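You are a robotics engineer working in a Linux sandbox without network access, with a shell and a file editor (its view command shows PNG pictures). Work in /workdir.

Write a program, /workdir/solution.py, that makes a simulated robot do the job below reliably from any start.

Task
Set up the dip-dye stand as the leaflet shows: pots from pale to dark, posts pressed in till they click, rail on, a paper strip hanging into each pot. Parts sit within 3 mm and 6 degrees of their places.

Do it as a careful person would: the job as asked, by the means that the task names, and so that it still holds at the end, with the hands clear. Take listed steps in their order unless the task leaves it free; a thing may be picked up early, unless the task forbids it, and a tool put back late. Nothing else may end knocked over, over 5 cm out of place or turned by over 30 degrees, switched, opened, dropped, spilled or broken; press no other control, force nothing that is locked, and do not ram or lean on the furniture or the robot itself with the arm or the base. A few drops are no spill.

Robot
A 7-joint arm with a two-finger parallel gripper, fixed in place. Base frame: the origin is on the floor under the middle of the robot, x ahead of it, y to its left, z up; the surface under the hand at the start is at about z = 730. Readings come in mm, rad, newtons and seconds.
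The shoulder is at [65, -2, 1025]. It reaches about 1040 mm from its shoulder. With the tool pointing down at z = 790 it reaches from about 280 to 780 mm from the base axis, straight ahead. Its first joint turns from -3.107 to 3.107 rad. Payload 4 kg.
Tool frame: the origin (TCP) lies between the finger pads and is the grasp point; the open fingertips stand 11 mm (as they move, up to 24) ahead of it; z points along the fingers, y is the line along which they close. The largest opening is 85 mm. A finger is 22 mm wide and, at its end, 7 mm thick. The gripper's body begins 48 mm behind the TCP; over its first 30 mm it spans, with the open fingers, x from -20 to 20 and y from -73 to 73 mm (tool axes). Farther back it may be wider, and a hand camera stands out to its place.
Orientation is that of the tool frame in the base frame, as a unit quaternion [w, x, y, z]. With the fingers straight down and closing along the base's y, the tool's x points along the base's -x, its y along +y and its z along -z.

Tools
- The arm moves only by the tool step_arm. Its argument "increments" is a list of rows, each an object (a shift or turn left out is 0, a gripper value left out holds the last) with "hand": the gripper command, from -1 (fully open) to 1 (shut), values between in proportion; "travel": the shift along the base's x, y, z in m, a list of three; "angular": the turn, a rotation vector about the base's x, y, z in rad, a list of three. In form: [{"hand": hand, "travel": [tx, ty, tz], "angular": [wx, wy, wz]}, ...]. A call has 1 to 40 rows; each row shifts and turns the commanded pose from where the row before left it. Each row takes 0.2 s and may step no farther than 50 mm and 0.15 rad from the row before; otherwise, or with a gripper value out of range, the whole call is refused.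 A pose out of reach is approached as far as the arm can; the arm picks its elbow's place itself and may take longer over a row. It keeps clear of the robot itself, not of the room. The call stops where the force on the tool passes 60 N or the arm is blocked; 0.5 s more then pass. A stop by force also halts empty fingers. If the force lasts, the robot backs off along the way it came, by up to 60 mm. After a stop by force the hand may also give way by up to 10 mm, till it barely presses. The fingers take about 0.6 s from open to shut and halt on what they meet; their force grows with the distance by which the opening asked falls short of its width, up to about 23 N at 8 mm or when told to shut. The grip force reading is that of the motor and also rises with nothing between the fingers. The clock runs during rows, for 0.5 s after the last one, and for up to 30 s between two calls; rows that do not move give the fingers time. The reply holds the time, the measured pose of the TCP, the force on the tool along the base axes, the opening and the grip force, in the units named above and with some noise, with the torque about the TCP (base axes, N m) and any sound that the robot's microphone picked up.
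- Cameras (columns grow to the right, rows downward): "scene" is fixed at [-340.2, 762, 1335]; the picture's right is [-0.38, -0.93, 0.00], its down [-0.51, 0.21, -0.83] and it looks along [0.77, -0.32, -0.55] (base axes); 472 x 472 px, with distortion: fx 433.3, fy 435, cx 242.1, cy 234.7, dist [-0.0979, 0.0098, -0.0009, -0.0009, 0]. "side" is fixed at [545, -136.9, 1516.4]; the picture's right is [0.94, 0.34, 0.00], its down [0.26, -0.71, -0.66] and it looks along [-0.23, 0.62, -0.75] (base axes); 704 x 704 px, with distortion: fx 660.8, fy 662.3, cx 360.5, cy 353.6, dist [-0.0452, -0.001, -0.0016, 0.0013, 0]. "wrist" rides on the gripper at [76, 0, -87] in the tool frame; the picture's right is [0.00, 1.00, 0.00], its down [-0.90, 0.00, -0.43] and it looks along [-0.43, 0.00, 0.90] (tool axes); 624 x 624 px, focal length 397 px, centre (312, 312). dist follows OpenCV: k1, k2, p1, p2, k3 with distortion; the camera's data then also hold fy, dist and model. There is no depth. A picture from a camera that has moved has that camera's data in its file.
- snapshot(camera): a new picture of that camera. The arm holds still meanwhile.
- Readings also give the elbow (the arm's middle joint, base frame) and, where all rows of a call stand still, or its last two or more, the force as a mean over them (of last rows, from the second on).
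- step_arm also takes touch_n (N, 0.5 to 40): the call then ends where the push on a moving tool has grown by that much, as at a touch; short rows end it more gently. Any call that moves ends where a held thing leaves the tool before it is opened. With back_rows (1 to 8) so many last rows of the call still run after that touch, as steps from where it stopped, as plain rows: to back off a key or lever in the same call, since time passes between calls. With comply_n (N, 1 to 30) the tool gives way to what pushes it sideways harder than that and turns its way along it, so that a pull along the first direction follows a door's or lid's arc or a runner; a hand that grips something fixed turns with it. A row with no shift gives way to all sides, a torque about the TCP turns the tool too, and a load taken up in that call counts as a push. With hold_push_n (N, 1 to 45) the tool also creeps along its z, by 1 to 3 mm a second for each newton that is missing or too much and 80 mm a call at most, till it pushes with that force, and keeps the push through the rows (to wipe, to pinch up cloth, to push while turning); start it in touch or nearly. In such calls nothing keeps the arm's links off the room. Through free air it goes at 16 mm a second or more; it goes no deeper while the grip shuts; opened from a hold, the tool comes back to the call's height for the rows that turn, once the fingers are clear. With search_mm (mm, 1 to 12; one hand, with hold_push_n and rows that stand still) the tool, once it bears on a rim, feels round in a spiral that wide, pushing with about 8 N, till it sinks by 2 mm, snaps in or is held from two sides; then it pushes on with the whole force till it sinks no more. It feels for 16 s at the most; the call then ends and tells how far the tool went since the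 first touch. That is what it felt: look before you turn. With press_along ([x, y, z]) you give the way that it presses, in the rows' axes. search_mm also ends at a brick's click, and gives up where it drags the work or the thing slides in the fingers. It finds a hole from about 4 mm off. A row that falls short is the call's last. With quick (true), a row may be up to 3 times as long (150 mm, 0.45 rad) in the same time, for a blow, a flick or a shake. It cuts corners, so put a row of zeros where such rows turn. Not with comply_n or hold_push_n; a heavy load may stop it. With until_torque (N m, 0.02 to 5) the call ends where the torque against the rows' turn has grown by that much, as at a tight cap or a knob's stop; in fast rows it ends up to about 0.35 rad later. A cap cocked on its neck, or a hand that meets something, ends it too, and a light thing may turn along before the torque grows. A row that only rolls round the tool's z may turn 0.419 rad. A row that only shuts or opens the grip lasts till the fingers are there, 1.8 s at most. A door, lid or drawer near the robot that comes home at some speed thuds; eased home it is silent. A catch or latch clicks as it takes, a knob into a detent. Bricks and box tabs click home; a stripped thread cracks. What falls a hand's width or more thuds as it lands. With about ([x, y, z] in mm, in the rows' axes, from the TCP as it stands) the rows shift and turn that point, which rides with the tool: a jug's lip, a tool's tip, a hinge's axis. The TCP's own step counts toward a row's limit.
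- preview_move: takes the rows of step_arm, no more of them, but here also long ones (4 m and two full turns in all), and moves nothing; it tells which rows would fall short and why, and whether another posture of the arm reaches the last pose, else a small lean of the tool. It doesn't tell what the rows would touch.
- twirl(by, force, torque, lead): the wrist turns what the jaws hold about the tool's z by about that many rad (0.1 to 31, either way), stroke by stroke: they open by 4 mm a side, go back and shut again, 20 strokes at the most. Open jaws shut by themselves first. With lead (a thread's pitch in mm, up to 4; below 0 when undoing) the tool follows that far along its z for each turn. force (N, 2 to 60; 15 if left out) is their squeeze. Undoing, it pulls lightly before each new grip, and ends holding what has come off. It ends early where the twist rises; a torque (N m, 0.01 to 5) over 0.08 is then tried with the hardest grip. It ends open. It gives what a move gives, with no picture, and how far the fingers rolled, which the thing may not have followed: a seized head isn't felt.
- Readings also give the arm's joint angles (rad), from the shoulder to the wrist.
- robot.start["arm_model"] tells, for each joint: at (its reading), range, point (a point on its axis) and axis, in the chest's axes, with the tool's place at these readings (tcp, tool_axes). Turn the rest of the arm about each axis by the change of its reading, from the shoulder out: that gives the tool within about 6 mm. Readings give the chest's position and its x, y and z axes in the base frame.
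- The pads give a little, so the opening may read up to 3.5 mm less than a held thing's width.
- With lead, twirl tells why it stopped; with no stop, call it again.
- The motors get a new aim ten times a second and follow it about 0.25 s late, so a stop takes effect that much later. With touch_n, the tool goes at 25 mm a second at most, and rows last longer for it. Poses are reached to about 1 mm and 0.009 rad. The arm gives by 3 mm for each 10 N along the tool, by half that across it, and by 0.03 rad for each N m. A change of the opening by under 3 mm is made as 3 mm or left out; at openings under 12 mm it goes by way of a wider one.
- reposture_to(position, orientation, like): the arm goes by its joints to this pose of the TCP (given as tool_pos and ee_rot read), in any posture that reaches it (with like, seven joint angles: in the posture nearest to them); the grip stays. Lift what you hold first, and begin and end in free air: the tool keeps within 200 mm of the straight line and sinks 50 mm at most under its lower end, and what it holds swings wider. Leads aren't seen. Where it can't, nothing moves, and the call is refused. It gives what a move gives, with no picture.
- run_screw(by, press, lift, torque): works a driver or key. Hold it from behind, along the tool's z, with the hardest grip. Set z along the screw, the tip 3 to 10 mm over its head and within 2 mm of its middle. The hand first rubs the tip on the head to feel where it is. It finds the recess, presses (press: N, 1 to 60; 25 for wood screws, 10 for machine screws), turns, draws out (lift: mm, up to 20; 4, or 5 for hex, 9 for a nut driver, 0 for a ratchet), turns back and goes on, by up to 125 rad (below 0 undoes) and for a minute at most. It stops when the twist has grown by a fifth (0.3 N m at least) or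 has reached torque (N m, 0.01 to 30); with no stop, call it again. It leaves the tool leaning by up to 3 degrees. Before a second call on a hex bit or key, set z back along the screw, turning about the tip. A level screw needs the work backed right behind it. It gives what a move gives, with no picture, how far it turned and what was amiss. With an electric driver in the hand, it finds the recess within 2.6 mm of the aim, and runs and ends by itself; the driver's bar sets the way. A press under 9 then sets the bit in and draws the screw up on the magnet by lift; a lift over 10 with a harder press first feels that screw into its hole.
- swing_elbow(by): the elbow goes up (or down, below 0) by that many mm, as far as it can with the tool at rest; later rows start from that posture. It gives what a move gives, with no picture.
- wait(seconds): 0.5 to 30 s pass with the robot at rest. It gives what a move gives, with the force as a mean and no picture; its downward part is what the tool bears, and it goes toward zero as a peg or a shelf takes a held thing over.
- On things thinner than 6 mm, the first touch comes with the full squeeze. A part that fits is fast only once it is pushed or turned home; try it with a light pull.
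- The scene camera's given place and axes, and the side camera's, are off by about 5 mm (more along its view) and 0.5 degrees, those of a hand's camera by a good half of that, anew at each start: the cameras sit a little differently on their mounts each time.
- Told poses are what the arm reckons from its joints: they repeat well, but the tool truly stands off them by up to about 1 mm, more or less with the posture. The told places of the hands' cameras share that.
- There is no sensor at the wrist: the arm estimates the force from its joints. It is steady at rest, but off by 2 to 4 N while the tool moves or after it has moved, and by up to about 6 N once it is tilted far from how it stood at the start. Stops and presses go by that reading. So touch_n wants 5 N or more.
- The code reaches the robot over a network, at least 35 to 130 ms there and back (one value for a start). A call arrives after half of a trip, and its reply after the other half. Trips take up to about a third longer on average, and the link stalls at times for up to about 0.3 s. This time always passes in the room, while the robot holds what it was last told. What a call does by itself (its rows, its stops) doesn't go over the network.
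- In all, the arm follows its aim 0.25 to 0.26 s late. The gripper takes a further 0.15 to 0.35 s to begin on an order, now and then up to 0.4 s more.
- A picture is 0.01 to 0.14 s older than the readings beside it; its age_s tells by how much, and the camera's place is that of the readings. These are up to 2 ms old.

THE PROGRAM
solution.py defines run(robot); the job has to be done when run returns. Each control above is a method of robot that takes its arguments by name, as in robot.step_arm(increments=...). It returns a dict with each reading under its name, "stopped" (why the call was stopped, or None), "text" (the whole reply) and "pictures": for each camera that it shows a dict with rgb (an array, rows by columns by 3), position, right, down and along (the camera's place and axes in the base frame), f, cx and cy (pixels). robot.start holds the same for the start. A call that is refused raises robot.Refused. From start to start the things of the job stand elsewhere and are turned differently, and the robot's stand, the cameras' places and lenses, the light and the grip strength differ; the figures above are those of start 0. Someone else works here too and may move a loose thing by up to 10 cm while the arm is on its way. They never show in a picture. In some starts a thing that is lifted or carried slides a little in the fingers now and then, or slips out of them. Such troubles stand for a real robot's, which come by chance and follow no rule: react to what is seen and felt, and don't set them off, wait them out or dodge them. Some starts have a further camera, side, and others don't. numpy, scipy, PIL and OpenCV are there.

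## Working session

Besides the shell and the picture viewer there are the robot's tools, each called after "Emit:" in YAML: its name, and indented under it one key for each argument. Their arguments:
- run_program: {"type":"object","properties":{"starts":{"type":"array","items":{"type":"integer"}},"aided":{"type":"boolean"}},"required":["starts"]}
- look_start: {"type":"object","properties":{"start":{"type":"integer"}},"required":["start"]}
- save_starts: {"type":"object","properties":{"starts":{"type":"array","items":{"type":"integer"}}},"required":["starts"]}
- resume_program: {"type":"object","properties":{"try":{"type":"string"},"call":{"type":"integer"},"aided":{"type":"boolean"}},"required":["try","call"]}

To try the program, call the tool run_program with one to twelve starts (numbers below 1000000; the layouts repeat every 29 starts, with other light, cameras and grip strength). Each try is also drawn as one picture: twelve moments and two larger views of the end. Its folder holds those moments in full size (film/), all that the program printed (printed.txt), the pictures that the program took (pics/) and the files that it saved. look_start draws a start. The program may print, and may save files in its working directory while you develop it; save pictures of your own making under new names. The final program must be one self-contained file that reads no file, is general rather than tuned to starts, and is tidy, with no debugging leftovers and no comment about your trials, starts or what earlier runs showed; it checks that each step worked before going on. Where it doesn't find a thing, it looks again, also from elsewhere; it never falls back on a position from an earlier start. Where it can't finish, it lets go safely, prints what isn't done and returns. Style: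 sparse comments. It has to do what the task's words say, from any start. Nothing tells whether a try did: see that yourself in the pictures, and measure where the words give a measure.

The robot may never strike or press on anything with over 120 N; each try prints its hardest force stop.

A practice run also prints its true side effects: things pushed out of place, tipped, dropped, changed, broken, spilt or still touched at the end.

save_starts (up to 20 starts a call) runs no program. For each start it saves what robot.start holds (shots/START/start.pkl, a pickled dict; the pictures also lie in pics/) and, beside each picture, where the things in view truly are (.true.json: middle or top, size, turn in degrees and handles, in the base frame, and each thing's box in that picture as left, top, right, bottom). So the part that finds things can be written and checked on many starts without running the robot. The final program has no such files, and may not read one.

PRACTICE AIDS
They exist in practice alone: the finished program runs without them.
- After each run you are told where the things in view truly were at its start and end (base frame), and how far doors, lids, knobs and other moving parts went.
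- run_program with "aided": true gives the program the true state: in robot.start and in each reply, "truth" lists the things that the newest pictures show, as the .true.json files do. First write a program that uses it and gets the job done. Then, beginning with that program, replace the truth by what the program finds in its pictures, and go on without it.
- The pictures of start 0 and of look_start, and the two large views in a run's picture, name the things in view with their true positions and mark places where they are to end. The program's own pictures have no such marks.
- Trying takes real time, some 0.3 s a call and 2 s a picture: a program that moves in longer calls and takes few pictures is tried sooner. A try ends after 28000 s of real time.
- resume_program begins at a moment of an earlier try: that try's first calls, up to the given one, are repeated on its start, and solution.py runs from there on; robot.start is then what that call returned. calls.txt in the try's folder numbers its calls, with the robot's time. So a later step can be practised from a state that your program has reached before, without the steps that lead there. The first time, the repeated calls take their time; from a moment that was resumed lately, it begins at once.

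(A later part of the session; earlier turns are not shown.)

```bash
cd /workdir; cat src/c_shapes.py src/d_vision.py
```

```text
# An edge is a row of: point, tangent, the way out of its face, and +1 or -1 if that face is the brighter or darker side.

def edge_rows(points, tangents, outs, shade):
    points = np.asarray(points, float)
    columns = [np.broadcast_to(c, points.shape) for c in (points, tangents, outs)]
    return np.column_stack(columns + [np.full(len(points), shade)])


def line(a, b, out, step, shade=0):
    a, b = np.array(a, float), np.array(b, float)
    length = np.linalg.norm(b - a)
    count = max(2, round(length / step))
    return edge_rows(a + np.outer((np.arange(count) + 0.5) / count, b - a), (b - a) / length, out, shade)


def circle(x, y, z, radius, count, shade=0, hole=False):
    a = np.arange(count) * 2 * np.pi / count
    radial = np.column_stack([np.cos(a), np.sin(a), 0 * a])
    return edge_rows([x, y, z] + radius * radial, np.cross(UP, radial), -radial if hole else radial, shade)


def rectangle(x, y, z, length, width, step, shade=0, hole=False, corner=1.0, end_step=None):
    a, b, way = length / 2, width / 2, -1 if hole else 1
    sides = []
    for s in (-1, 1):
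        sides.append(line([x - a + corner, y + s * b, z], [x + a - corner, y + s * b, z], [0, s * way, 0], step, shade))
        sides.append(line([x + s * a, y - b + corner, z], [x + s * a, y + b - corner, z], [s * way, 0, 0], end_step or step, shade))
    return np.vstack(sides)


def block(x, y, z):
    return np.array([[a, b, c] for a in x for b in y for c in z], float)


def cylinder(radius, low, high):
    return np.vstack([circle(0, 0, z, radius, 16)[:, :3] for z in (low, high)])


SEATS = PITCH * np.arange(-2, 3)
SWATCH_Y = -36.7
BASE_EDGES = np.vstack(
    [rectangle(0, 0, 0, 360, 96, 6, 1, end_step=3), rectangle(0, SWATCH_Y, 0, 350.4, 17.8, 8, -1, end_step=3)]
    + [circle(x, 0, 0, 22.9, 28, 1, hole=True) for x in SEATS]
    + [circle(x, 0, 0, 6.4, 16, 1, hole=True) for x in (-POST_X, POST_X)]
    + [circle(x + s * 13.7, SWATCH_Y, 0, 6.3, 12, 1)[[0, 1, 11] if s > 0 else [5, 6, 7]] for x in SEATS[:4] for s in (-1, 1)])
RAIL_EDGES = np.vstack(
    [rectangle(0, 0, 0, 352, 28, 5, end_step=3)]
    + [rectangle(x, 0, 0, 23, 5, 3, hole=True, end_step=1) for x in SEATS]
    + [circle(x, 0, 0, 4.8, 12, hole=True) for x in (-POST_X, POST_X)])
POT_EDGES = np.vstack([circle(0, 0, -1.3, 22.9, 48), circle(0, 0, 0, 16.9, 48, hole=True)])
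HOLDER_EDGES = np.vstack([rectangle(0, 0, 6, 160, 230, 7), rectangle(-48, 0, 24, 40, 120, 4), rectangle(45, 0, 100, 44, 220, 4)])
TRAY_EDGES = rectangle(0, 0, 12, 189, 229, 5, corner=10)
CLIP_EDGES = rectangle(0, 0, -0.5, 12.2, 27.0, 1, corner=2.0, end_step=1.5)

# The origins: base, rail, pot and clip at the middle of their tops, a post at its shoulder, holder and tray at their feet.
POT_HEIGHT, SEAT_DEPTH = 56.0, 10.0
POST_BODY, PEG, PIN = 86.0, 12.0, 18.0
RAIL_HEIGHT, CLIP_HEIGHT, STRIP_LENGTH = 12.0, 20.0, 108.0
TRAY_FLOOR, RAIL_TOP = 4.0, BASE_TOP + POST_BODY + RAIL_HEIGHT
# The middle of the top and the half sides of what the hand must keep clear of; the leaflet stands behind the base.
BASE_BLOCKS = [((0, 0, 0), (180, 48)), ((0, 400, 240), (260, 150))]
HOLDER_BLOCKS = [((0, 0, 6), (80, 115)), ((-48, 0, 24), (20, 60)), ((45, 0, 100), (22, 110)), ((45, 0, 120), (14, 90))]
POT_SOLID = cylinder(24, -POT_HEIGHT, 0)
POST_SOLID = np.vstack([cylinder(10, -POST_BODY, 0), cylinder(5, 0, PIN)])
RAIL_SOLID = block((-177, 177), (-15, 15), (-RAIL_HEIGHT, 0))
CLIP_SOLID = block((-8, 8), (-15.5, 15.5), (-CLIP_HEIGHT, 0))
BLADE_SOLID = block((-2, 2), (-11, 11), (-STRIP_LENGTH, -CLIP_HEIGHT))


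def mirrored(z, corners, step, shade=0):
    """A shape that is the same on both sides of the x axis, from the corners (x, y) of one side in rising x."""
    edges = []
    for (x0, y0), (x1, y1) in zip(corners, corners[1:]):
        out = np.array([y0 - y1, x1 - x0, 0]) / np.hypot(x1 - x0, y1 - y0)
        edges += [line([x0, s * y0, z], [x1, s * y1, z], out * [1, s, 1], step, shade) for s in (-1, 1)]
    return np.vstack(edges)


# A lying part keeps its origin, with x towards its foot.
FOOT_FIRST = Pose([0, 0, 0], turn([0, -np.pi / 2, 0]))
FLAT_STRIP_EDGES = np.vstack([mirrored(4, [(0, 0), (0, 12), (1.5, 13.5), (19, 13.5)], 2),
                              mirrored(1, [(23, 10), (98, 10), (108, 5), (108, 0)], 3, 1), mirrored(6, [(20, 8), (20, 0)], 2, -1)])
EDGEWISE_STRIP_EDGES = np.vstack([rectangle(10, 0, 13, 20, 12, 1.5), mirrored(10, [(24, 1.5), (98, 1.5)], 3, 1)])


def ended(edges, half, low, high):
    """These edges, with crosswise ones that speak against sides which run on beyond low and high."""
    xs = np.r_[np.arange(low - 4, low - 44, -3.5), np.arange(high + 4, high + 44, 3.5)]
    return np.vstack([edges, edge_rows(block(xs, (-half, half), (0,)), [0, 1, 0], [1, 0, 0], 0)])


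def flanks(eye, radius, low, high, step):
    """The two lines that bound an upright cylinder as seen from eye."""
    far = np.hypot(eye[0], eye[1])
    if far < radius + 5:
        return np.zeros((0, 10))
    front = np.array([eye[0], eye[1], 0]) / far
    outs = [front * radius / far + s * np.cross(UP, front) * np.sqrt(1 - (radius / far) ** 2) for s in (-1, 1)]
    return np.vstack([line(radius * out + low * UP, radius * out + high * UP, out, step) for out in outs])


def near_arc(eye, radius, z, count):
    rim = circle(0, 0, z, radius, count)
    return rim[rim[:, 6:9] @ eye > radius + 5]


def post_edges(eye):
    shoulder = circle(0, 0, 0, 9, 28)
    shoulder = shoulder[shoulder[:, 6:9] @ eye > -0.6 * np.hypot(eye[0], eye[1])]
    return np.vstack([shoulder, circle(0, 0, PIN, 2.2, 12), near_arc(eye, 9, 0.7 - POST_BODY, 56),
                      flanks(eye, 9, -POST_BODY, -30, 4), flanks(eye, 4, 2, PIN - 5, 3)])


def lying_post_edges(eye):
    eye = FOOT_FIRST.inverse()(eye)
    edges = [flanks(eye, 9, 1 - POST_BODY, -1, 3.5), flanks(eye, 4, 2, PIN - 5, 2), flanks(eye, 6, 2 - POST_BODY - PEG, -POST_BODY - 3, 2)]
    for radius, z, end in ((2.2, PIN, 1), (8.8, 0, 1), (8.8, -POST_BODY, -1), (5.3, -POST_BODY - PEG, -1)):
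        rim = circle(0, 0, z, radius, 16)
        rim = rim[(rim[:, 6:9] @ eye > 0) != (end * (eye[2] - z) > 0)]
        rim[:, 6:9] += end * UP
        edges.append(rim)
    edges = np.vstack(edges)
    return np.column_stack([FOOT_FIRST(edges[:, i:i + 3]) for i in (0, 3, 6)] + [edges[:, 9]])


def held_pot_edges(eye):
    """A pot's rim, with what shows of the dye's edge inside it."""
    dye = circle(0, 0, -15.6, 13.8, 48, hole=True)
    at_rim = dye[:, :2] + (eye[:2] - dye[:, :2]) * 15.6 / (eye[2] + 15.6)
    return np.vstack([POT_EDGES, dye[np.linalg.norm(at_rim, axis=1) < 14.5]])


def clip_edges(eye):
    """A clip's top, with the foot of the side that faces the eye."""
    side = np.sign(eye[0])
    foot = line([side * 5.7, -11, -CLIP_HEIGHT], [side * 5.7, 11, -CLIP_HEIGHT], [side, 0, 0], 3)
    return np.vstack([CLIP_EDGES, foot]) if abs(eye[0]) > 25 else CLIP_EDGES


def held_strip_edges(eye):
    """The clip's rear edge and what shows of the paper under it."""
    shown = max(-CLIP_HEIGHT - 6.5 * (eye[2] + CLIP_HEIGHT) / max(eye[0] - 6.5, 1) - 5, -90)
    return np.vstack([line([-6, -11, -0.7], [-6, 11, -0.7], [-1, 0, 0], 2),
                      line([5.7, -7, -CLIP_HEIGHT], [5.7, 7, -CLIP_HEIGHT], [0, 0, -1], 2, -1),
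                      line([0.9, -4, -STRIP_LENGTH], [0.9, 4, -STRIP_LENGTH], [0, 0, -1], 0.7, 1)]
                     + [line([0.5, s * 10, -96], [0.5, s * 10, shown], [0, s, 0], 4, 1) for s in (-1, 1)])


def fingertip(opening):
    """How far the fingertips stand ahead of the TCP."""
    return np.sqrt(57 ** 2 - (opening / 2 - 5) ** 2) - 32.5


def finger_solids(opening):
    tip, half = fingertip(opening), opening / 2
    solids = []
    for s in (-1, 1):
        solids.append(block((-12, 12), (s * half, s * (half + 9)), (tip - 38, tip + 1)))
        solids.append(block((-14, 14), (s * (half + 1), s * (half + 18)), (tip - 45, tip - 15)))
        solids.append(np.vstack([block((-19, 19), (s * (half + 2), s * (half + 45)), (tip - 44,)), block((-19, 19), (s * 8, s * 73), (-60,))]))
    return solids + [block((-30, 19), (-45, 45), (-60, -54))]



def hand_points(opening):
    """Points all through the fingers, the gripper, its camera and the wrist."""
    def filled(*spans):
        return block(*[np.linspace(low, high, int(np.ceil((high - low) / 9)) + 1) for low, high in spans])

    tip, half = fingertip(opening), opening / 2
    side = np.vstack([filled((-11, 11), (half, half + 7), (tip - 38, tip)), filled((-13, 13), (half, half + 16), (tip - 45, tip - 20)),
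                      filled((-19, 19), (half, half + 42), (-48, tip - 46))])
    return np.vstack([side, side * [1, -1, 1], filled((-20, 20), (-66, 66), (-78, -48)), filled((50, 100), (-24, 24), (-125, -75))]
                     + [circle(0, 0, z, 38 if z > -150 else 48, 24)[:, :3] for z in range(-80, -320, -10)])


def clearance(points, obstacles):
    """How far the points keep from obstacles, each a rounded block (pose of its top, half sides, radius) down to the table."""
    room = np.inf
    for top, half, radius in obstacles:
        local = top.inverse()(points)
        beyond = np.abs(local[:, :2]) - half
        aside = np.linalg.norm(np.maximum(beyond, 0), axis=1) + np.minimum(beyond.max(1), 0) - radius
        room = min(room, np.maximum(aside, local[:, 2]).min())
    return room

class Views:
    """Pictures of one scene, searched and fitted together."""

    def __init__(self, pictures):
        self.pictures = pictures

    def search(self, edges, centre, radius, yaws=(0.0,), cell=2.0, count=1):
        """The level poses within radius of centre at which the picture best shows these edges."""
        size = int(np.linalg.norm(edges[:, :2], axis=1).max() / cell) + 2
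        n = fft.next_fast_len(2 * (int(radius / cell) + size) + 1)
        offsets = (np.arange(n) - n // 2) * cell
        xs, ys = centre[0] + offsets, centre[1] + offsets
        layers = np.round(edges[:, 2] / 4) * 4
        fields = {z: fft.fft2(np.mean([picture.edge_field(xs, ys, centre[2] + edges[layers == z, 2].mean())
                                       for picture in self.pictures], axis=0)) for z in set(layers)}
        best, best_yaw = np.zeros((n, n)), np.zeros((n, n))
        for yaw in yaws:
            spin, total = turn(yaw * UP), 0
            for z, field in fields.items():
                part = edges[layers == z]
                cells = np.round(part[:, :3] @ spin.T / cell).astype(int) % n
                outs = part[:, 6:9] @ spin.T
                stamp = np.zeros((n, n), np.complex64)
                np.add.at(stamp, (cells[:, 1], cells[:, 0]), (outs[:, 0] + 1j * outs[:, 1]) ** 2)
                total = total + field * fft.fft2(stamp).conj()
            score = fft.ifft2(total).real / len(edges)
            best_yaw[score > best] = yaw
            best = np.maximum(best, score)
        best[np.hypot(offsets[None], offsets[:, None]) > radius] = 0
        found = []
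        for _ in range(count):
            i, j = np.unravel_index(best.argmax(), best.shape)
            if best[i, j] < 0.1:
                break
            found.append((best[i, j], Pose.level(xs[j], ys[i], centre[2], best_yaw[i, j])))
            best[np.hypot(xs[None] - xs[j], ys[:, None] - ys[i]) < 20] = 0
        return found

    def fit(self, shape, pose, spread, reaches=(6, 4, 2.5, 2)):
        """Refines pose against the edges; spread is how far each of its own six axes may be off."""
        step, stiffness = np.zeros(6), np.diag(1 / np.square(spread))
        for reach in reaches:
            now = pose.nudged(step)
            edges = [shape(now.inverse()(picture.camera.p)) if callable(shape) else shape for picture in self.pictures]
            measured = [picture.measure(own, now, reach) for picture, own in zip(self.pictures, edges)]
            points, misfit, slope = map(np.concatenate, zip(*measured))
            ok = np.isfinite(misfit)
            rows = levers(points[ok], slope[ok], now)
            change = robust_solve(rows, misfit[ok], reach, stiffness, step)
            step = step + change
        result = pose.nudged(step)
        close = np.abs(misfit[ok] - rows @ change) < 0.9
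        result.seen = len(misfit) / sum(map(len, edges))
        result.support = close.sum() / max(len(misfit), 12)
        return result

    def best(self, edges, poses):
        points = np.array([pose(edges[:, :3]) for pose in poses])
        tangents = np.array([edges[:, 3:6] @ pose.R.T for pose in poses])
        return poses[np.argmax(sum(picture.agreement(points, tangents) for picture in self.pictures))]

    def strays(self, thing, centre):
        """Poses of the thing in space: what looks like it in one picture, at the depth and slope that suit all."""
        middle = np.array([thing.middle, 0, 0])
        edges = thing.outline - np.r_[middle, np.zeros(7)]
        for picture in self.pictures:
            eye = picture.camera.p
            for _, flat in picture.search(edges, centre, 170, thing.yaws, count=6):
                ray = flat.p - eye
                side = np.cross(ray, flat.R[:, 0])
                slopes = [turn(slope * side / np.linalg.norm(side)) @ flat.R for slope in thing.slopes]
                pose = self.best(edges, [Pose(flat.p + ray * dz / ray[2], R) for dz in range(-24, 40, 4) for R in slopes])
                if thing.middle:
                    pose = self.best(edges, [pose.turned(flip).shifted(shift * pose.R[:, 0]) for flip in (0, np.pi) for shift in range(-24, 25, 2)])
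                yield self.fit(thing.edges, (pose @ Pose(-middle)).unrolled(), thing.freedom)

    def locate(self, edges, centre, radius):
        """The pose of a large thing on the table near centre, or None."""
        for _, guess in self.search(edges, [*centre[:2], TABLE], radius, np.radians(np.arange(0, 360, 3)), 3.0, 3):
            pose = self.fit(edges, guess, spread(4, 0.5, 0.05, 2))
            log('   locate', round(_, 2), fmt(pose))  #DBG
            if pose.support > 0.55:
                return pose
        return None


class Picture(Views):
    def __init__(self, data, mount=(0,) * 6, hidden=()):
        axes = np.column_stack([data['right'], data['down'], data['along']])
        self.told = Pose(data['position'], Rotation.from_matrix(axes).as_matrix())
        self.camera = self.told.nudged(np.array(mount, float))
        self.focal = np.array([data['f'], data.get('fy', data['f'])])
        self.centre = np.array([data['cx'], data['cy']]) - 0.5
        self.lens = data.get('dist', np.zeros(5))
        self.rgb = cv2.GaussianBlur(np.asarray(data['rgb'], np.float32), (0, 0), 0.7)
        self.clear = np.zeros(self.rgb.shape[:2], np.uint8)
        self.clear[4:-4, 4:-4] = 1
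        self.clear = self.without(hidden).clear

    @property
    def pictures(self):
        return [self]

    def without(self, solids):
        """A copy in which what lies behind these convex solids is masked."""
        other = copy.copy(self)
        other.clear = self.clear.copy()
        vars(other).pop('field', None)
        for solid in solids:
            cv2.fillConvexPoly(other.clear, cv2.convexHull(self.project(solid).round().astype(np.int32)), 0)
        return other

    def project(self, points):
        local = self.camera.inverse()(points)
        flat = np.clip(local[..., :2] / np.maximum(local[..., 2:], 1.0), -4, 4)
        if np.any(self.lens):
            k1, k2, p1, p2, k3 = self.lens
            x, y = flat[..., 0], flat[..., 1]
            r2 = np.minimum(x * x + y * y, 1.0)
            gain = 1 + r2 * (k1 + r2 * (k2 + r2 * k3))
            flat = np.stack([x * gain + 2 * p1 * x * y + p2 * (r2 + 2 * x * x),
                             y * gain + p1 * (r2 + 2 * y * y) + 2 * p2 * x * y], -1)
        return flat * self.focal + self.centre

    def sample(self, pixels):
        """Colours at a 2D array of pixels, and which of them are in plain view."""
        pixels = pixels.astype(np.float32)
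        return (cv2.remap(self.rgb, pixels, None, cv2.INTER_LINEAR, borderMode=cv2.BORDER_REPLICATE),
                cv2.remap(self.clear, pixels, None, cv2.INTER_NEAREST) > 0)

    def colour(self, points):
        rgb, seen = self.sample(self.project(points)[None])
        return np.median(rgb[seen], axis=0) if seen.mean() > 0.3 else None

    def shows(self, points):
        return self.sample(self.project(points)[None])[1].mean()

    def edge_field(self, xs, ys, z):
        """The edges as they would lie on a level plane."""
        fine = [np.repeat(v, 2) + np.tile([-0.25, 0.25], len(v)) * (v[1] - v[0]) for v in (xs, ys)]
        grid = np.stack(np.broadcast_arrays(fine[0][None], fine[1][:, None], z), -1)
        rgb, seen = self.sample(self.project(grid))
        return edge_directions(rgb, seen, 1.0, (len(xs), len(ys)))

    def field(self):
        directions = edge_directions(self.rgb, self.clear, 1.5, self.clear.shape[::-1])
        return np.dstack([directions.real, directions.imag])

    def agreement(self, points, tangents):
        """For each row of points, how well the picture's edges run along the tangents there."""
        pixels = self.project(points)
        along = (self.project(points + tangents) - pixels) @ [1, 1j]
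        found = cv2.remap(self.field, pixels.astype(np.float32), None, cv2.INTER_LINEAR) @ [1, 1j]
        return -(found * np.exp(-2j * np.angle(along))).real.mean(1)

    def measure(self, edges, pose, reach):
        """For each edge in view: its point, its misfit in pixels (nan if unseen) and that misfit's slope in space."""
        points = pose(edges[:, :3])
        pixels = self.project(points)
        normal = (self.project(points + 0.1 * edges[:, 3:6] @ pose.R.T) - pixels)[:, ::-1] * [1, -1]
        normal /= np.linalg.norm(normal, axis=1, keepdims=True) + 1e-12
        outward = self.project(points + 0.1 * edges[:, 6:9] @ pose.R.T) - pixels
        normal *= np.where((normal * outward).sum(1) < 0, -1, 1)[:, None]
        ticks = np.arange(-reach - 1.5, reach + 1.6, 0.5)
        rgb, seen = self.sample(pixels[:, None] + ticks[:, None] * normal[:, None])
        middle = len(ticks) // 2
        keep = seen[:, middle - 3:middle + 4].all(1)
        change = (rgb[:, 3:] - rgb[:, :-3]) / (np.sqrt(rgb[:, 3:] + rgb[:, :-3] + 20) / 16)
        strength = np.linalg.norm(change, axis=2) * (edges[:, 9:] * change.sum(2) <= 0) * seen[:, 3:] * seen[:, :-3]
        left, peak, right = strength[:, :-2], strength[:, 1:-1], strength[:, 2:]
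        at = ticks[1:-4] + 0.75
        worth = np.where((peak > left) & (peak >= right) & (peak > 7), np.sqrt(peak), 0) * np.exp(-0.5 * (at / reach) ** 2)
        pick = np.arange(len(edges)), worth.argmax(1)
        bend = np.minimum(left[pick] - 2 * peak[pick] + right[pick], -1e-6)
        misfit = np.where(worth[pick] > 0, at[pick[1]] + 0.25 * (left[pick] - right[pick]) / bend, np.nan)
        local = self.camera.inverse()(points)
        slope = np.column_stack([normal, -(normal * local[:, :2]).sum(1) / local[:, 2]]) * self.focal[0] / local[:, 2:]
        return points[keep], misfit[keep], slope[keep] @ self.camera.R.T


def edge_directions(rgb, seen, blur, size):
    """A picture's edges as complex numbers of twice their direction."""
    tone = np.log(rgb + 25)
    gx, gy = cv2.Sobel(tone, -1, 1, 0), cv2.Sobel(tone, -1, 0, 1)
    tensor = np.dstack([(gx * gx - gy * gy).sum(2), 2 * (gx * gy).sum(2), (gx * gx + gy * gy).sum(2)])
    tensor *= cv2.erode(seen.astype(np.uint8), np.ones((3, 3)))[..., None]
    tensor = cv2.resize(cv2.GaussianBlur(tensor, (0, 0), blur), size, interpolation=cv2.INTER_AREA)
    return (tensor[..., 0] + 1j * tensor[..., 1]) / (tensor[..., 2] + 0.12)


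def levers(points, slope, pose):
    local, slope = pose.inverse()(points), slope @ pose.R
    return np.hstack([slope, np.cross(local, slope)])


def robust_solve(rows, misfit, reach, stiffness, so_far):
    change = np.zeros(len(so_far))
    for scale in np.array([0.8, 0.5, 0.35, 0.25, 0.25, 0.25]) * reach:
        weighted = rows.T / (1 + ((misfit - rows @ change) / scale) ** 2) ** 2 / (1 + scale ** 2)
        change = np.linalg.solve(weighted @ rows + stiffness, weighted @ misfit - stiffness @ so_far)
    return change


def spread(shift, height, tilt, yaw):
    return np.array([shift, shift, height, *np.radians([tilt, tilt, yaw])])


def calibrate(pictures, base):
    """The hand camera's error of mounting, the base's pose and the worst view's support, from views of the base."""
    sigma = np.r_[4, 4, 8, [0.01] * 3, spread(20, 0.3, 0.02, 5), [0.25] * 3 * len(pictures)]
    stiffness, state = np.diag(10 / sigma ** 2), np.zeros(len(sigma))
    for reach in (12, 8, 5, 3, 2, 2):
        rows, misfits, support = [], [], []
        for i, picture in enumerate(pictures):
            own = slice(12 + 3 * i, 15 + 3 * i)
            picture.camera = picture.told.nudged(state[:6])
            pose = base.nudged(state[6:12]).shifted(state[own])
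            points, misfit, slope = picture.measure(BASE_EDGES, pose, reach)
            support.append((np.abs(misfit) < 1).sum() / max(len(misfit), 50))
            ok = np.isfinite(misfit)
            part = np.zeros((ok.sum(), len(state)))
            part[:, :6] = -levers(points[ok], slope[ok], picture.camera)
            part[:, 6:12] = levers(points[ok], slope[ok], pose)
            part[:, own] = slope[ok]
            rows.append(part)
            misfits.append(misfit[ok])
        state += robust_solve(np.vstack(rows), np.concatenate(misfits), reach, stiffness, state)
    return state[:6], base.nudged(state[6:12]), min(support)
```

```bash
cd /workdir; cat src/e_parts.py; cat src/g_dbg.py src/dbg.py; cat st.py ed.py
```

```text
def facing(pose):
    """The same pose or its half turn, whichever the wrist reaches better."""
    return pose.turned(np.pi * round(wrap(azimuth(pose.p) + 0.5 - pose.yaw) / np.pi))


class Thing:
    """What is looked for and grasped: its edges prove it if that share of them agrees, and surely so in a wide search."""
    sure, spare, keyed = 0.75, 0.0, False
    middle, yaws, slopes, freedom = 0.0, (0.0,), (0.0,), spread(3, 6, 3, 4)

    def resembles(self, picture, pose):
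        return True


class Lying(Thing):
    """A way in which a post or a strip can lie, with its axis rise over the ground."""
    hover, draw, spare, proof, keyed = 60.0, 40.0, 6.0, 0.55, True
    middle, yaws, slopes = 45.0, np.radians(np.arange(0, 360, 5)), np.radians(np.arange(-66, 67, 6))
    heights, freedom = (25, 85), np.r_[4, 4, 6, np.radians([0.1, 8, 4])]

    def __init__(self, edges, outline, rise, width, squeeze, grips, roll=0.0):
        self.edges, self.outline = edges, outline
        self.rise, self.width, self.squeeze, self.grips, self.roll = rise, width, squeeze, grips, roll
        self.opening = width + 12

    def tool_for(self, pose, along, heading, lean):
        R = pose.unrolled().R @ attitude(heading, lean)
        tip = pose([along, 0, 2 + 11 * abs(np.sin(lean)) - self.rise])
        return Pose(tip - fingertip(self.width) * R[:, 2], R)

    def low_grasp(self, pose):
        """The grasp from behind its head, with which it can be turned upright."""
        return self.tool_for(pose, 12, 0, np.radians(65))


class Part(Thing):
    """A part's x axis is the heading of the hand that holds it.

    pad is the point of the tool that goes to its point grip; feet are the points that enter its place,
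    by entry; it is carried with them at level, and looked at gap over its place and back from it.
    If it strays, it may stand with its origin at one of the heights, or lie in one of the ways.
    """
    pad, grip = np.array([0, 0, 5.0]), np.array([0, 0, -12.0])
    lean, pace, gap, back, squeeze, leeway = 15, 40, 14.0, 0.0, 0.0, 4.0
    home, stored, heights, ways = (310, 0), (), (), ()

    def __init__(self, name, x, z, yaw):
        self.name, self.place = name, Pose.level(x, 0, z, yaw)

    def tool_for(self, pose):
        """The grasp with the least lean that the arm can also lift from."""
        turns = [pose.R @ attitude(0, lean) for lean in np.radians(np.arange(self.lean, 41 if self.lean else 1, 2))]
        return min((Pose(pose(self.grip) - R @ self.pad, R) for R in turns), key=lambda tool: effort(tool, max(self.hover, self.draw)))

    @classmethod
    def obstacle(cls, pose):
        half, radius, top = cls.footprint
        return pose.lifted(top), half, radius

    def turned_for_grasp(self, pose, obstacles):
        """A round part may be taken from the side where the hand has room."""
        if self.keyed:
            return facing(pose)
        hand, ahead = hand_points(self.opening), pose.turned(azimuth(pose.p) - pose.yaw)

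        def cost(swing):
            tool = self.tool_for(ahead.turned(swing))
            return 3 * abs(swing) - 2 * min(clearance(tool(hand), obstacles), 10) + effort(tool, self.hover)
        return ahead.turned(min(np.radians(np.arange(-90, 91, 10)), key=cost))

    def choose(self, found, pending):
        return min(found, key=lambda pose: np.linalg.norm(pose.p - SHOULDER), default=None)

    def spot(self, picture, centre, holder):
        """Such parts where they are kept."""
        fits = [picture.fit(self.edges, holder @ Pose.level(*at, np.pi / 2), spread(1.5, 0.3, 0.3, 2), (4, 2.5, 2))
                for at in (self.stored if holder else ())]
        log('   in holder', [round(f.support, 2) for f in fits])  #DBG
        return [pose for pose in fits if pose.support > self.proof]


class Pot(Part):
    width, opening, hover, draw, pace = 45.0, 63.0, 60.0, 20.0, 30
    feet, entry, slack, level = np.array([[0, 0, -POT_HEIGHT]]), SEAT_DEPTH, 0.7, TABLE + 104
    edges = outline = POT_EDGES
    held_edges, solids, proof, footprint = staticmethod(held_pot_edges), [POT_SOLID], 0.6, ((0, 0), 23, 0)
    home, heights = (-320, 45), (68,)
    # Hue in degrees, chroma and brightness, from pale to dark.
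    TONES = [(55, 20, 225), (52, 150, 215), (25, 145, 220), (-1, 112, 178), (0, 30, 100)]

    def __init__(self, name, index):
        super().__init__(name, SEATS[index], POT_HEIGHT - SEAT_DEPTH, 0)
        self.tone = self.TONES[index]

    @staticmethod
    def colour(picture, pose):
        return picture.colour(pose(circle(0, 0, 0, 20, 40)[:, :3]))

    def mismatch(self, rgb):
        if rgb is None:
            return 1000.0
        (red, green, blue), (hue, chroma, brightness) = rgb, self.tone
        off_hue = wrap(np.arctan2(np.sqrt(3) * (green - blue), 2 * red - green - blue) - np.radians(hue))
        return ((off_hue * min(chroma, np.ptp(rgb)) / 14) ** 2 + ((np.sqrt(np.ptp(rgb)) - np.sqrt(chroma)) / 1.5) ** 2
                + (np.log(max(rgb) / brightness) / 0.2) ** 2)

    def resembles(self, picture, pose):
        rgb = self.colour(picture, pose)
        best = min(pot.mismatch(rgb) for pot in POTS)
        log('   resembles', rgb, round(self.mismatch(rgb), 1), round(best, 1))  #DBG
        return self.mismatch(rgb) < min(best + 10, 60)

    def spot(self, picture, centre, holder):
        found = []
        for score, guess in picture.search(POT_EDGES, [*centre[:2], TABLE + 60], 260, count=10):
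            pose = picture.fit(POT_EDGES, guess, spread(3, 3, 0.1, 0.1))
            pose.colour = self.colour(picture, pose)
            if score > 0.3: log('   pot', round(score, 2), fmt(pose), pose.colour)  #DBG
            if score > 0.45 and pose.support > self.proof and pose.colour is not None:
                found.append(pose)
        return found

    def choose(self, found, pending):
        pots = [part for part in pending if isinstance(part, Pot)]
        costs = np.array([[pot.mismatch(pose.colour) for pose in found] for pot in pots]).reshape(len(pots), -1)
        log('   costs', costs.round(0).tolist())  #DBG
        return next((found[j] for i, j in zip(*linear_sum_assignment(costs)) if pots[i] is self and costs[i, j] < 40), None)


class Post(Part):
    width, opening, hover, draw, back = 18.0, 34.0, 75.0, 25.0, 16.0
    feet, entry, slack, level = np.array([[0, 0, -POST_BODY - PEG]]), PEG, 0.45, TABLE + 138
    edges = held_edges = staticmethod(post_edges)
    solids, proof, footprint = [POST_SOLID], 0.5, ((0, 0), 9, PIN)
    stored = [(-48, y, 109) for y in (-35, 35)]
    outline, heights = np.vstack([circle(0, 0, 0, 9, 28), circle(0, 0, PIN, 2.2, 8)]), (111,)
    ways = [Lying(lying_post_edges, ended(lying_post_edges([43, 0, 1000]), 9, 0, POST_BODY), 9, 18, 0, (12, 43, 74))]


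class Rail(Part):
    width, opening, hover, draw, pace = 28.0, 45.0, 60.0, 15.0, 30
    pad, grip, lean = np.array([0, 0, 20.5]), np.array([0, 0, -6.0]), 0
    feet, entry, slack, level = np.array([[x, 0, -RAIL_HEIGHT] for x in (-POST_X, POST_X)]), PIN, 0.9, TABLE + 158
    edges = held_edges = outline = RAIL_EDGES
    solids, proof, footprint = [RAIL_SOLID], 0.5, ((176, 14), 0, 0)
    home, keyed = (15, 110), True
    heights, yaws, slopes = range(12, 150, 22), np.radians(np.arange(0, 180, 1.5)), np.radians(np.arange(-30, 31, 1.5))

    def spot(self, picture, centre, holder):
        guesses = picture.search(RAIL_EDGES, [*centre[:2], TABLE + RAIL_HEIGHT], 200, self.yaws, count=3)
        fits = [picture.fit(RAIL_EDGES, guess, spread(3, 0.5, 0.05, 1)) for _, guess in guesses]
        log('   rails', [(round(g[0], 2), fmt(f)) for g, f in zip(guesses, fits)])  #DBG
        return [pose for pose in fits if pose.support > 0.75 and pose.seen > 0.7][:1]


class Strip(Part):
    width, opening, squeeze, hover, draw = 27.5, 40.0, 21.5, 55.0, 96.0
    pad, grip = np.array([-3, 0, 19.0]), np.array([0, 0, -10.0])
    feet, entry, slack, level = np.array([[0, 0, -STRIP_LENGTH]]), STRIP_LENGTH - CLIP_HEIGHT, 0.6, TABLE + 152
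    edges, held_edges = staticmethod(clip_edges), staticmethod(held_strip_edges)
    solids, proof, gap, footprint = [CLIP_SOLID, BLADE_SOLID], 0.45, 28.0, ((6, 14), 0, 0)
    stored, keyed, leeway = [(45, 42 * k, 120) for k in range(-2, 3)], True, 10.0
    outline, heights, yaws = CLIP_EDGES, (125,), np.radians(np.arange(0, 180, 6))
    ways = [Lying(FLAT_STRIP_EDGES, ended(FLAT_STRIP_EDGES, 10, 0, STRIP_LENGTH), 6, 27.5, 21.5, (10,)),
            Lying(EDGEWISE_STRIP_EDGES, ended(EDGEWISE_STRIP_EDGES, 1.5, 0, STRIP_LENGTH), 13, 12, 7, (10,), np.radians(35))]


POTS = [Pot(f'the {name} pot', i) for i, name in enumerate(('cream', 'yellow', 'orange', 'red', 'brown'))]
POSTS = [Post(f'the post at the {end} end', x, POST_BODY, np.pi / 2) for end, x in (('pale', -POST_X), ('dark', POST_X))]
RAIL = Rail('the rail', 0, POST_BODY + RAIL_HEIGHT, 0)
STRIPS = [Strip(f'strip {i + 1}', x, POST_BODY + RAIL_HEIGHT + CLIP_HEIGHT, np.pi / 2) for i, x in enumerate(SEATS)]
PARTS = [*POTS, *POSTS, RAIL, *STRIPS]


DROPS = set()
_deliver = Job.deliver
RNG = np.random.default_rng()
def deliver(self, part):
    k = PARTS.index(part)
    if k in DROPS:
        DROPS.discard(k)
        arm = self.arm
        def cut(poses, opening=None, **o):
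            del arm.send
            n = int(RNG.integers(0, len(poses) - 1))
            if n: arm.send(poses[:n])
            arm.send(poses[n:n + 3], part.opening + 5)
            arm.fingers(part.opening + 5)
            log('DROPPED', part.name, n, len(poses), self.base.inverse()(arm.tool.p).round())
            arm.width = 0
            raise Trouble('dropped')
        arm.send = cut
    return _deliver(self, part)
Job.deliver = deliver


COLLECT = True
def collect(robot):
    job = Job(robot)
    job.find_base()
    mode = [[0, 1, 2, 3, 4], [5, 6], [5, 6], [7], [8, 9, 10, 11, 12], [8, 9, 10, 11, 12]][int(abs(robot.start['tool_pos'][0] * 10)) % 6]
    if mode == [0, 1, 2, 3, 4]: mode = [2, 3, 4]
    print('mode', mode)
    for k, part in enumerate(list(PARTS)[:mode[-1] + 1]):
        if k not in mode:
            job.do(part); continue
        CURRENT[0] = part
        for rep in range(3 if k == 7 else 1):
            DROPS.add(k)
            try: job.install(part)
            except Trouble as t:
                job.recover(part)
                c = job.lost.pop(part, job.arm.tool).p
                ground = Pose.level(*c[:2], TABLE + 20, azimuth(c))
                for x, y in ((0, -100), (-130, 0), (0, 100)): job.look_at(ground([x, y, 0]), ground.yaw, 330)
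                log('CASE', k, len(job.placed), COUNT[0] - 2, *c[:2].round(), t)
                if k == 7: job.lost[part] = ground
if COLLECT:
    def run(robot):
        try: collect(robot)
        except Trouble as t: print('ended', t)

import pickle, time, inspect
LOG = open('log.txt', 'w')
np.set_printoptions(suppress=True, linewidth=200, precision=2)
def log(*a): print(*a, file=LOG, flush=True)
KNOWN = ('clock', 'tool_pos', 'ee_rot', 'ft_force', 'wrist_torque', 'width', 'finger_force', 'joint angles', 'elbow', 'chest', 'joints allow')
def extra(reply):
    return ' | '.join(l for l in reply['text'].split('\n') if not l.startswith(KNOWN + ('mean force',))).replace('the force on the tool changed by as much as was asked', 'TOUCH').replace("; the commanded pose now lies on the row's line, as far along as the tool got", '')
COUNT = [0]
TRUTH = [[]]
SEEN = {}
def keep(name, reply, **more):
    COUNT[0] += 1
    r = {k: v for k, v in reply.items() if k != 'pictures'}
    r['pictures'] = {k: {a: (cv2.imencode('.png', b, [cv2.IMWRITE_PNG_COMPRESSION, 1])[1] if a == 'rgb' else b) for a, b in v.items()} for k, v in reply['pictures'].items()}
    r.update(more)
    pickle.dump(r, open('s%03d_%s.pkl' % (COUNT[0], name), 'wb'))
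    TRUTH[0] = [t for t in reply.get('truth', []) if 'yaw' in t]
    log('  PIC', COUNT[0], name)
    for t in TRUTH[0]:
        old = SEEN.setdefault(t['name'], [])
        if not any(np.linalg.norm(np.subtract(t['centre'], c)) < 4 for c in old):
            if len(old) >= {'paper strip': 5, 'rail post': 2}.get(t['name'], 1): log('   NEWPLACE', t['name'], t['centre'], t['yaw'], t['tilt'], 'was', old[-1])
            old.append(t['centre'])
def fmt(P): return '%s yaw %.2f tilt %.2f seen %.2f sup %.2f' % (P.p.round(1), np.degrees(P.yaw), np.degrees(P.tilt), getattr(P, 'seen', 0), getattr(P, 'support', 0))
def true_of(P, what):
    if not isinstance(what, str): what = {'Pot': 'pot', 'Post': 'post', 'Rail': 'slotted', 'Strip': 'paper'}[type(what).__name__]
    ts = [t for t in TRUTH[0] if what in t['name']]
    if not ts: return ''
    t = min(ts, key=lambda t: np.hypot(*(P.p[:2] - t['centre'][:2])))
    return 'TRUE %s %s yaw %s tilt %s' % (t['name'].split()[0], t['centre'], t['yaw'], t['tilt'])
SKIP = 0
CURRENT = [None]
from vt import *
def placed_solids(B,n,over):
    b=[(B@p.place)(s) for p in PARTS[:n] for s in p.solids]
    return [x for x in b if x[:,2].max()>over]
def pics(run,ns):
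    ps=[raw(run,n) for n in ns]; out=[]
    for p in ps:
        q=p.without([p.tool(s) for s in finger_solids(p.o['width'])]); out.append(q)
    return out
def hunt(ps,part,n,centre,thr=0.55,show=True):
    B=Pose(*ps[0].o['base']); R=[]
    for i,way in enumerate([part,*part.ways]):
        for h in way.heights:
            t=time.time()
            v=Views([p.without(placed_solids(B,n,TABLE+h+4)) for p in ps])
            for pose in v.strays(way,[*centre[:2],TABLE+h]):
                pose.way=way; pose.tag=(i,h); R.append(pose)
    R.sort(key=lambda p:-p.support)
    if show:
        for p in R[:8]:
            if p.support>thr: print(p.tag,fmt(p),'mid',p([p.way.middle and 40,0,0]).round())
    return R
if __name__=='__main__':
    for run,c in (('020_start35',(410,310)),('020_start36',(290,495))):
        ps=pics(run,(35,36,37)); t=time.time(); R=hunt(ps,POSTS[0],5,c); print(time.time()-t, [(t['centre'],t['tilt']) for t in truth(ps[0].o,'post')])
def edit(path,*pairs):
    path='/workdir/src/'+path
    f=open(path).read()
    for a,b in pairs:
        if isinstance(a,tuple): i=f.index(a[0]); a=f[i:f.index(a[1],i)] if a[1] else f[i:]
        assert a in f,a
        f=f.replace(a,b)
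    open(path,'w').write(f)
```

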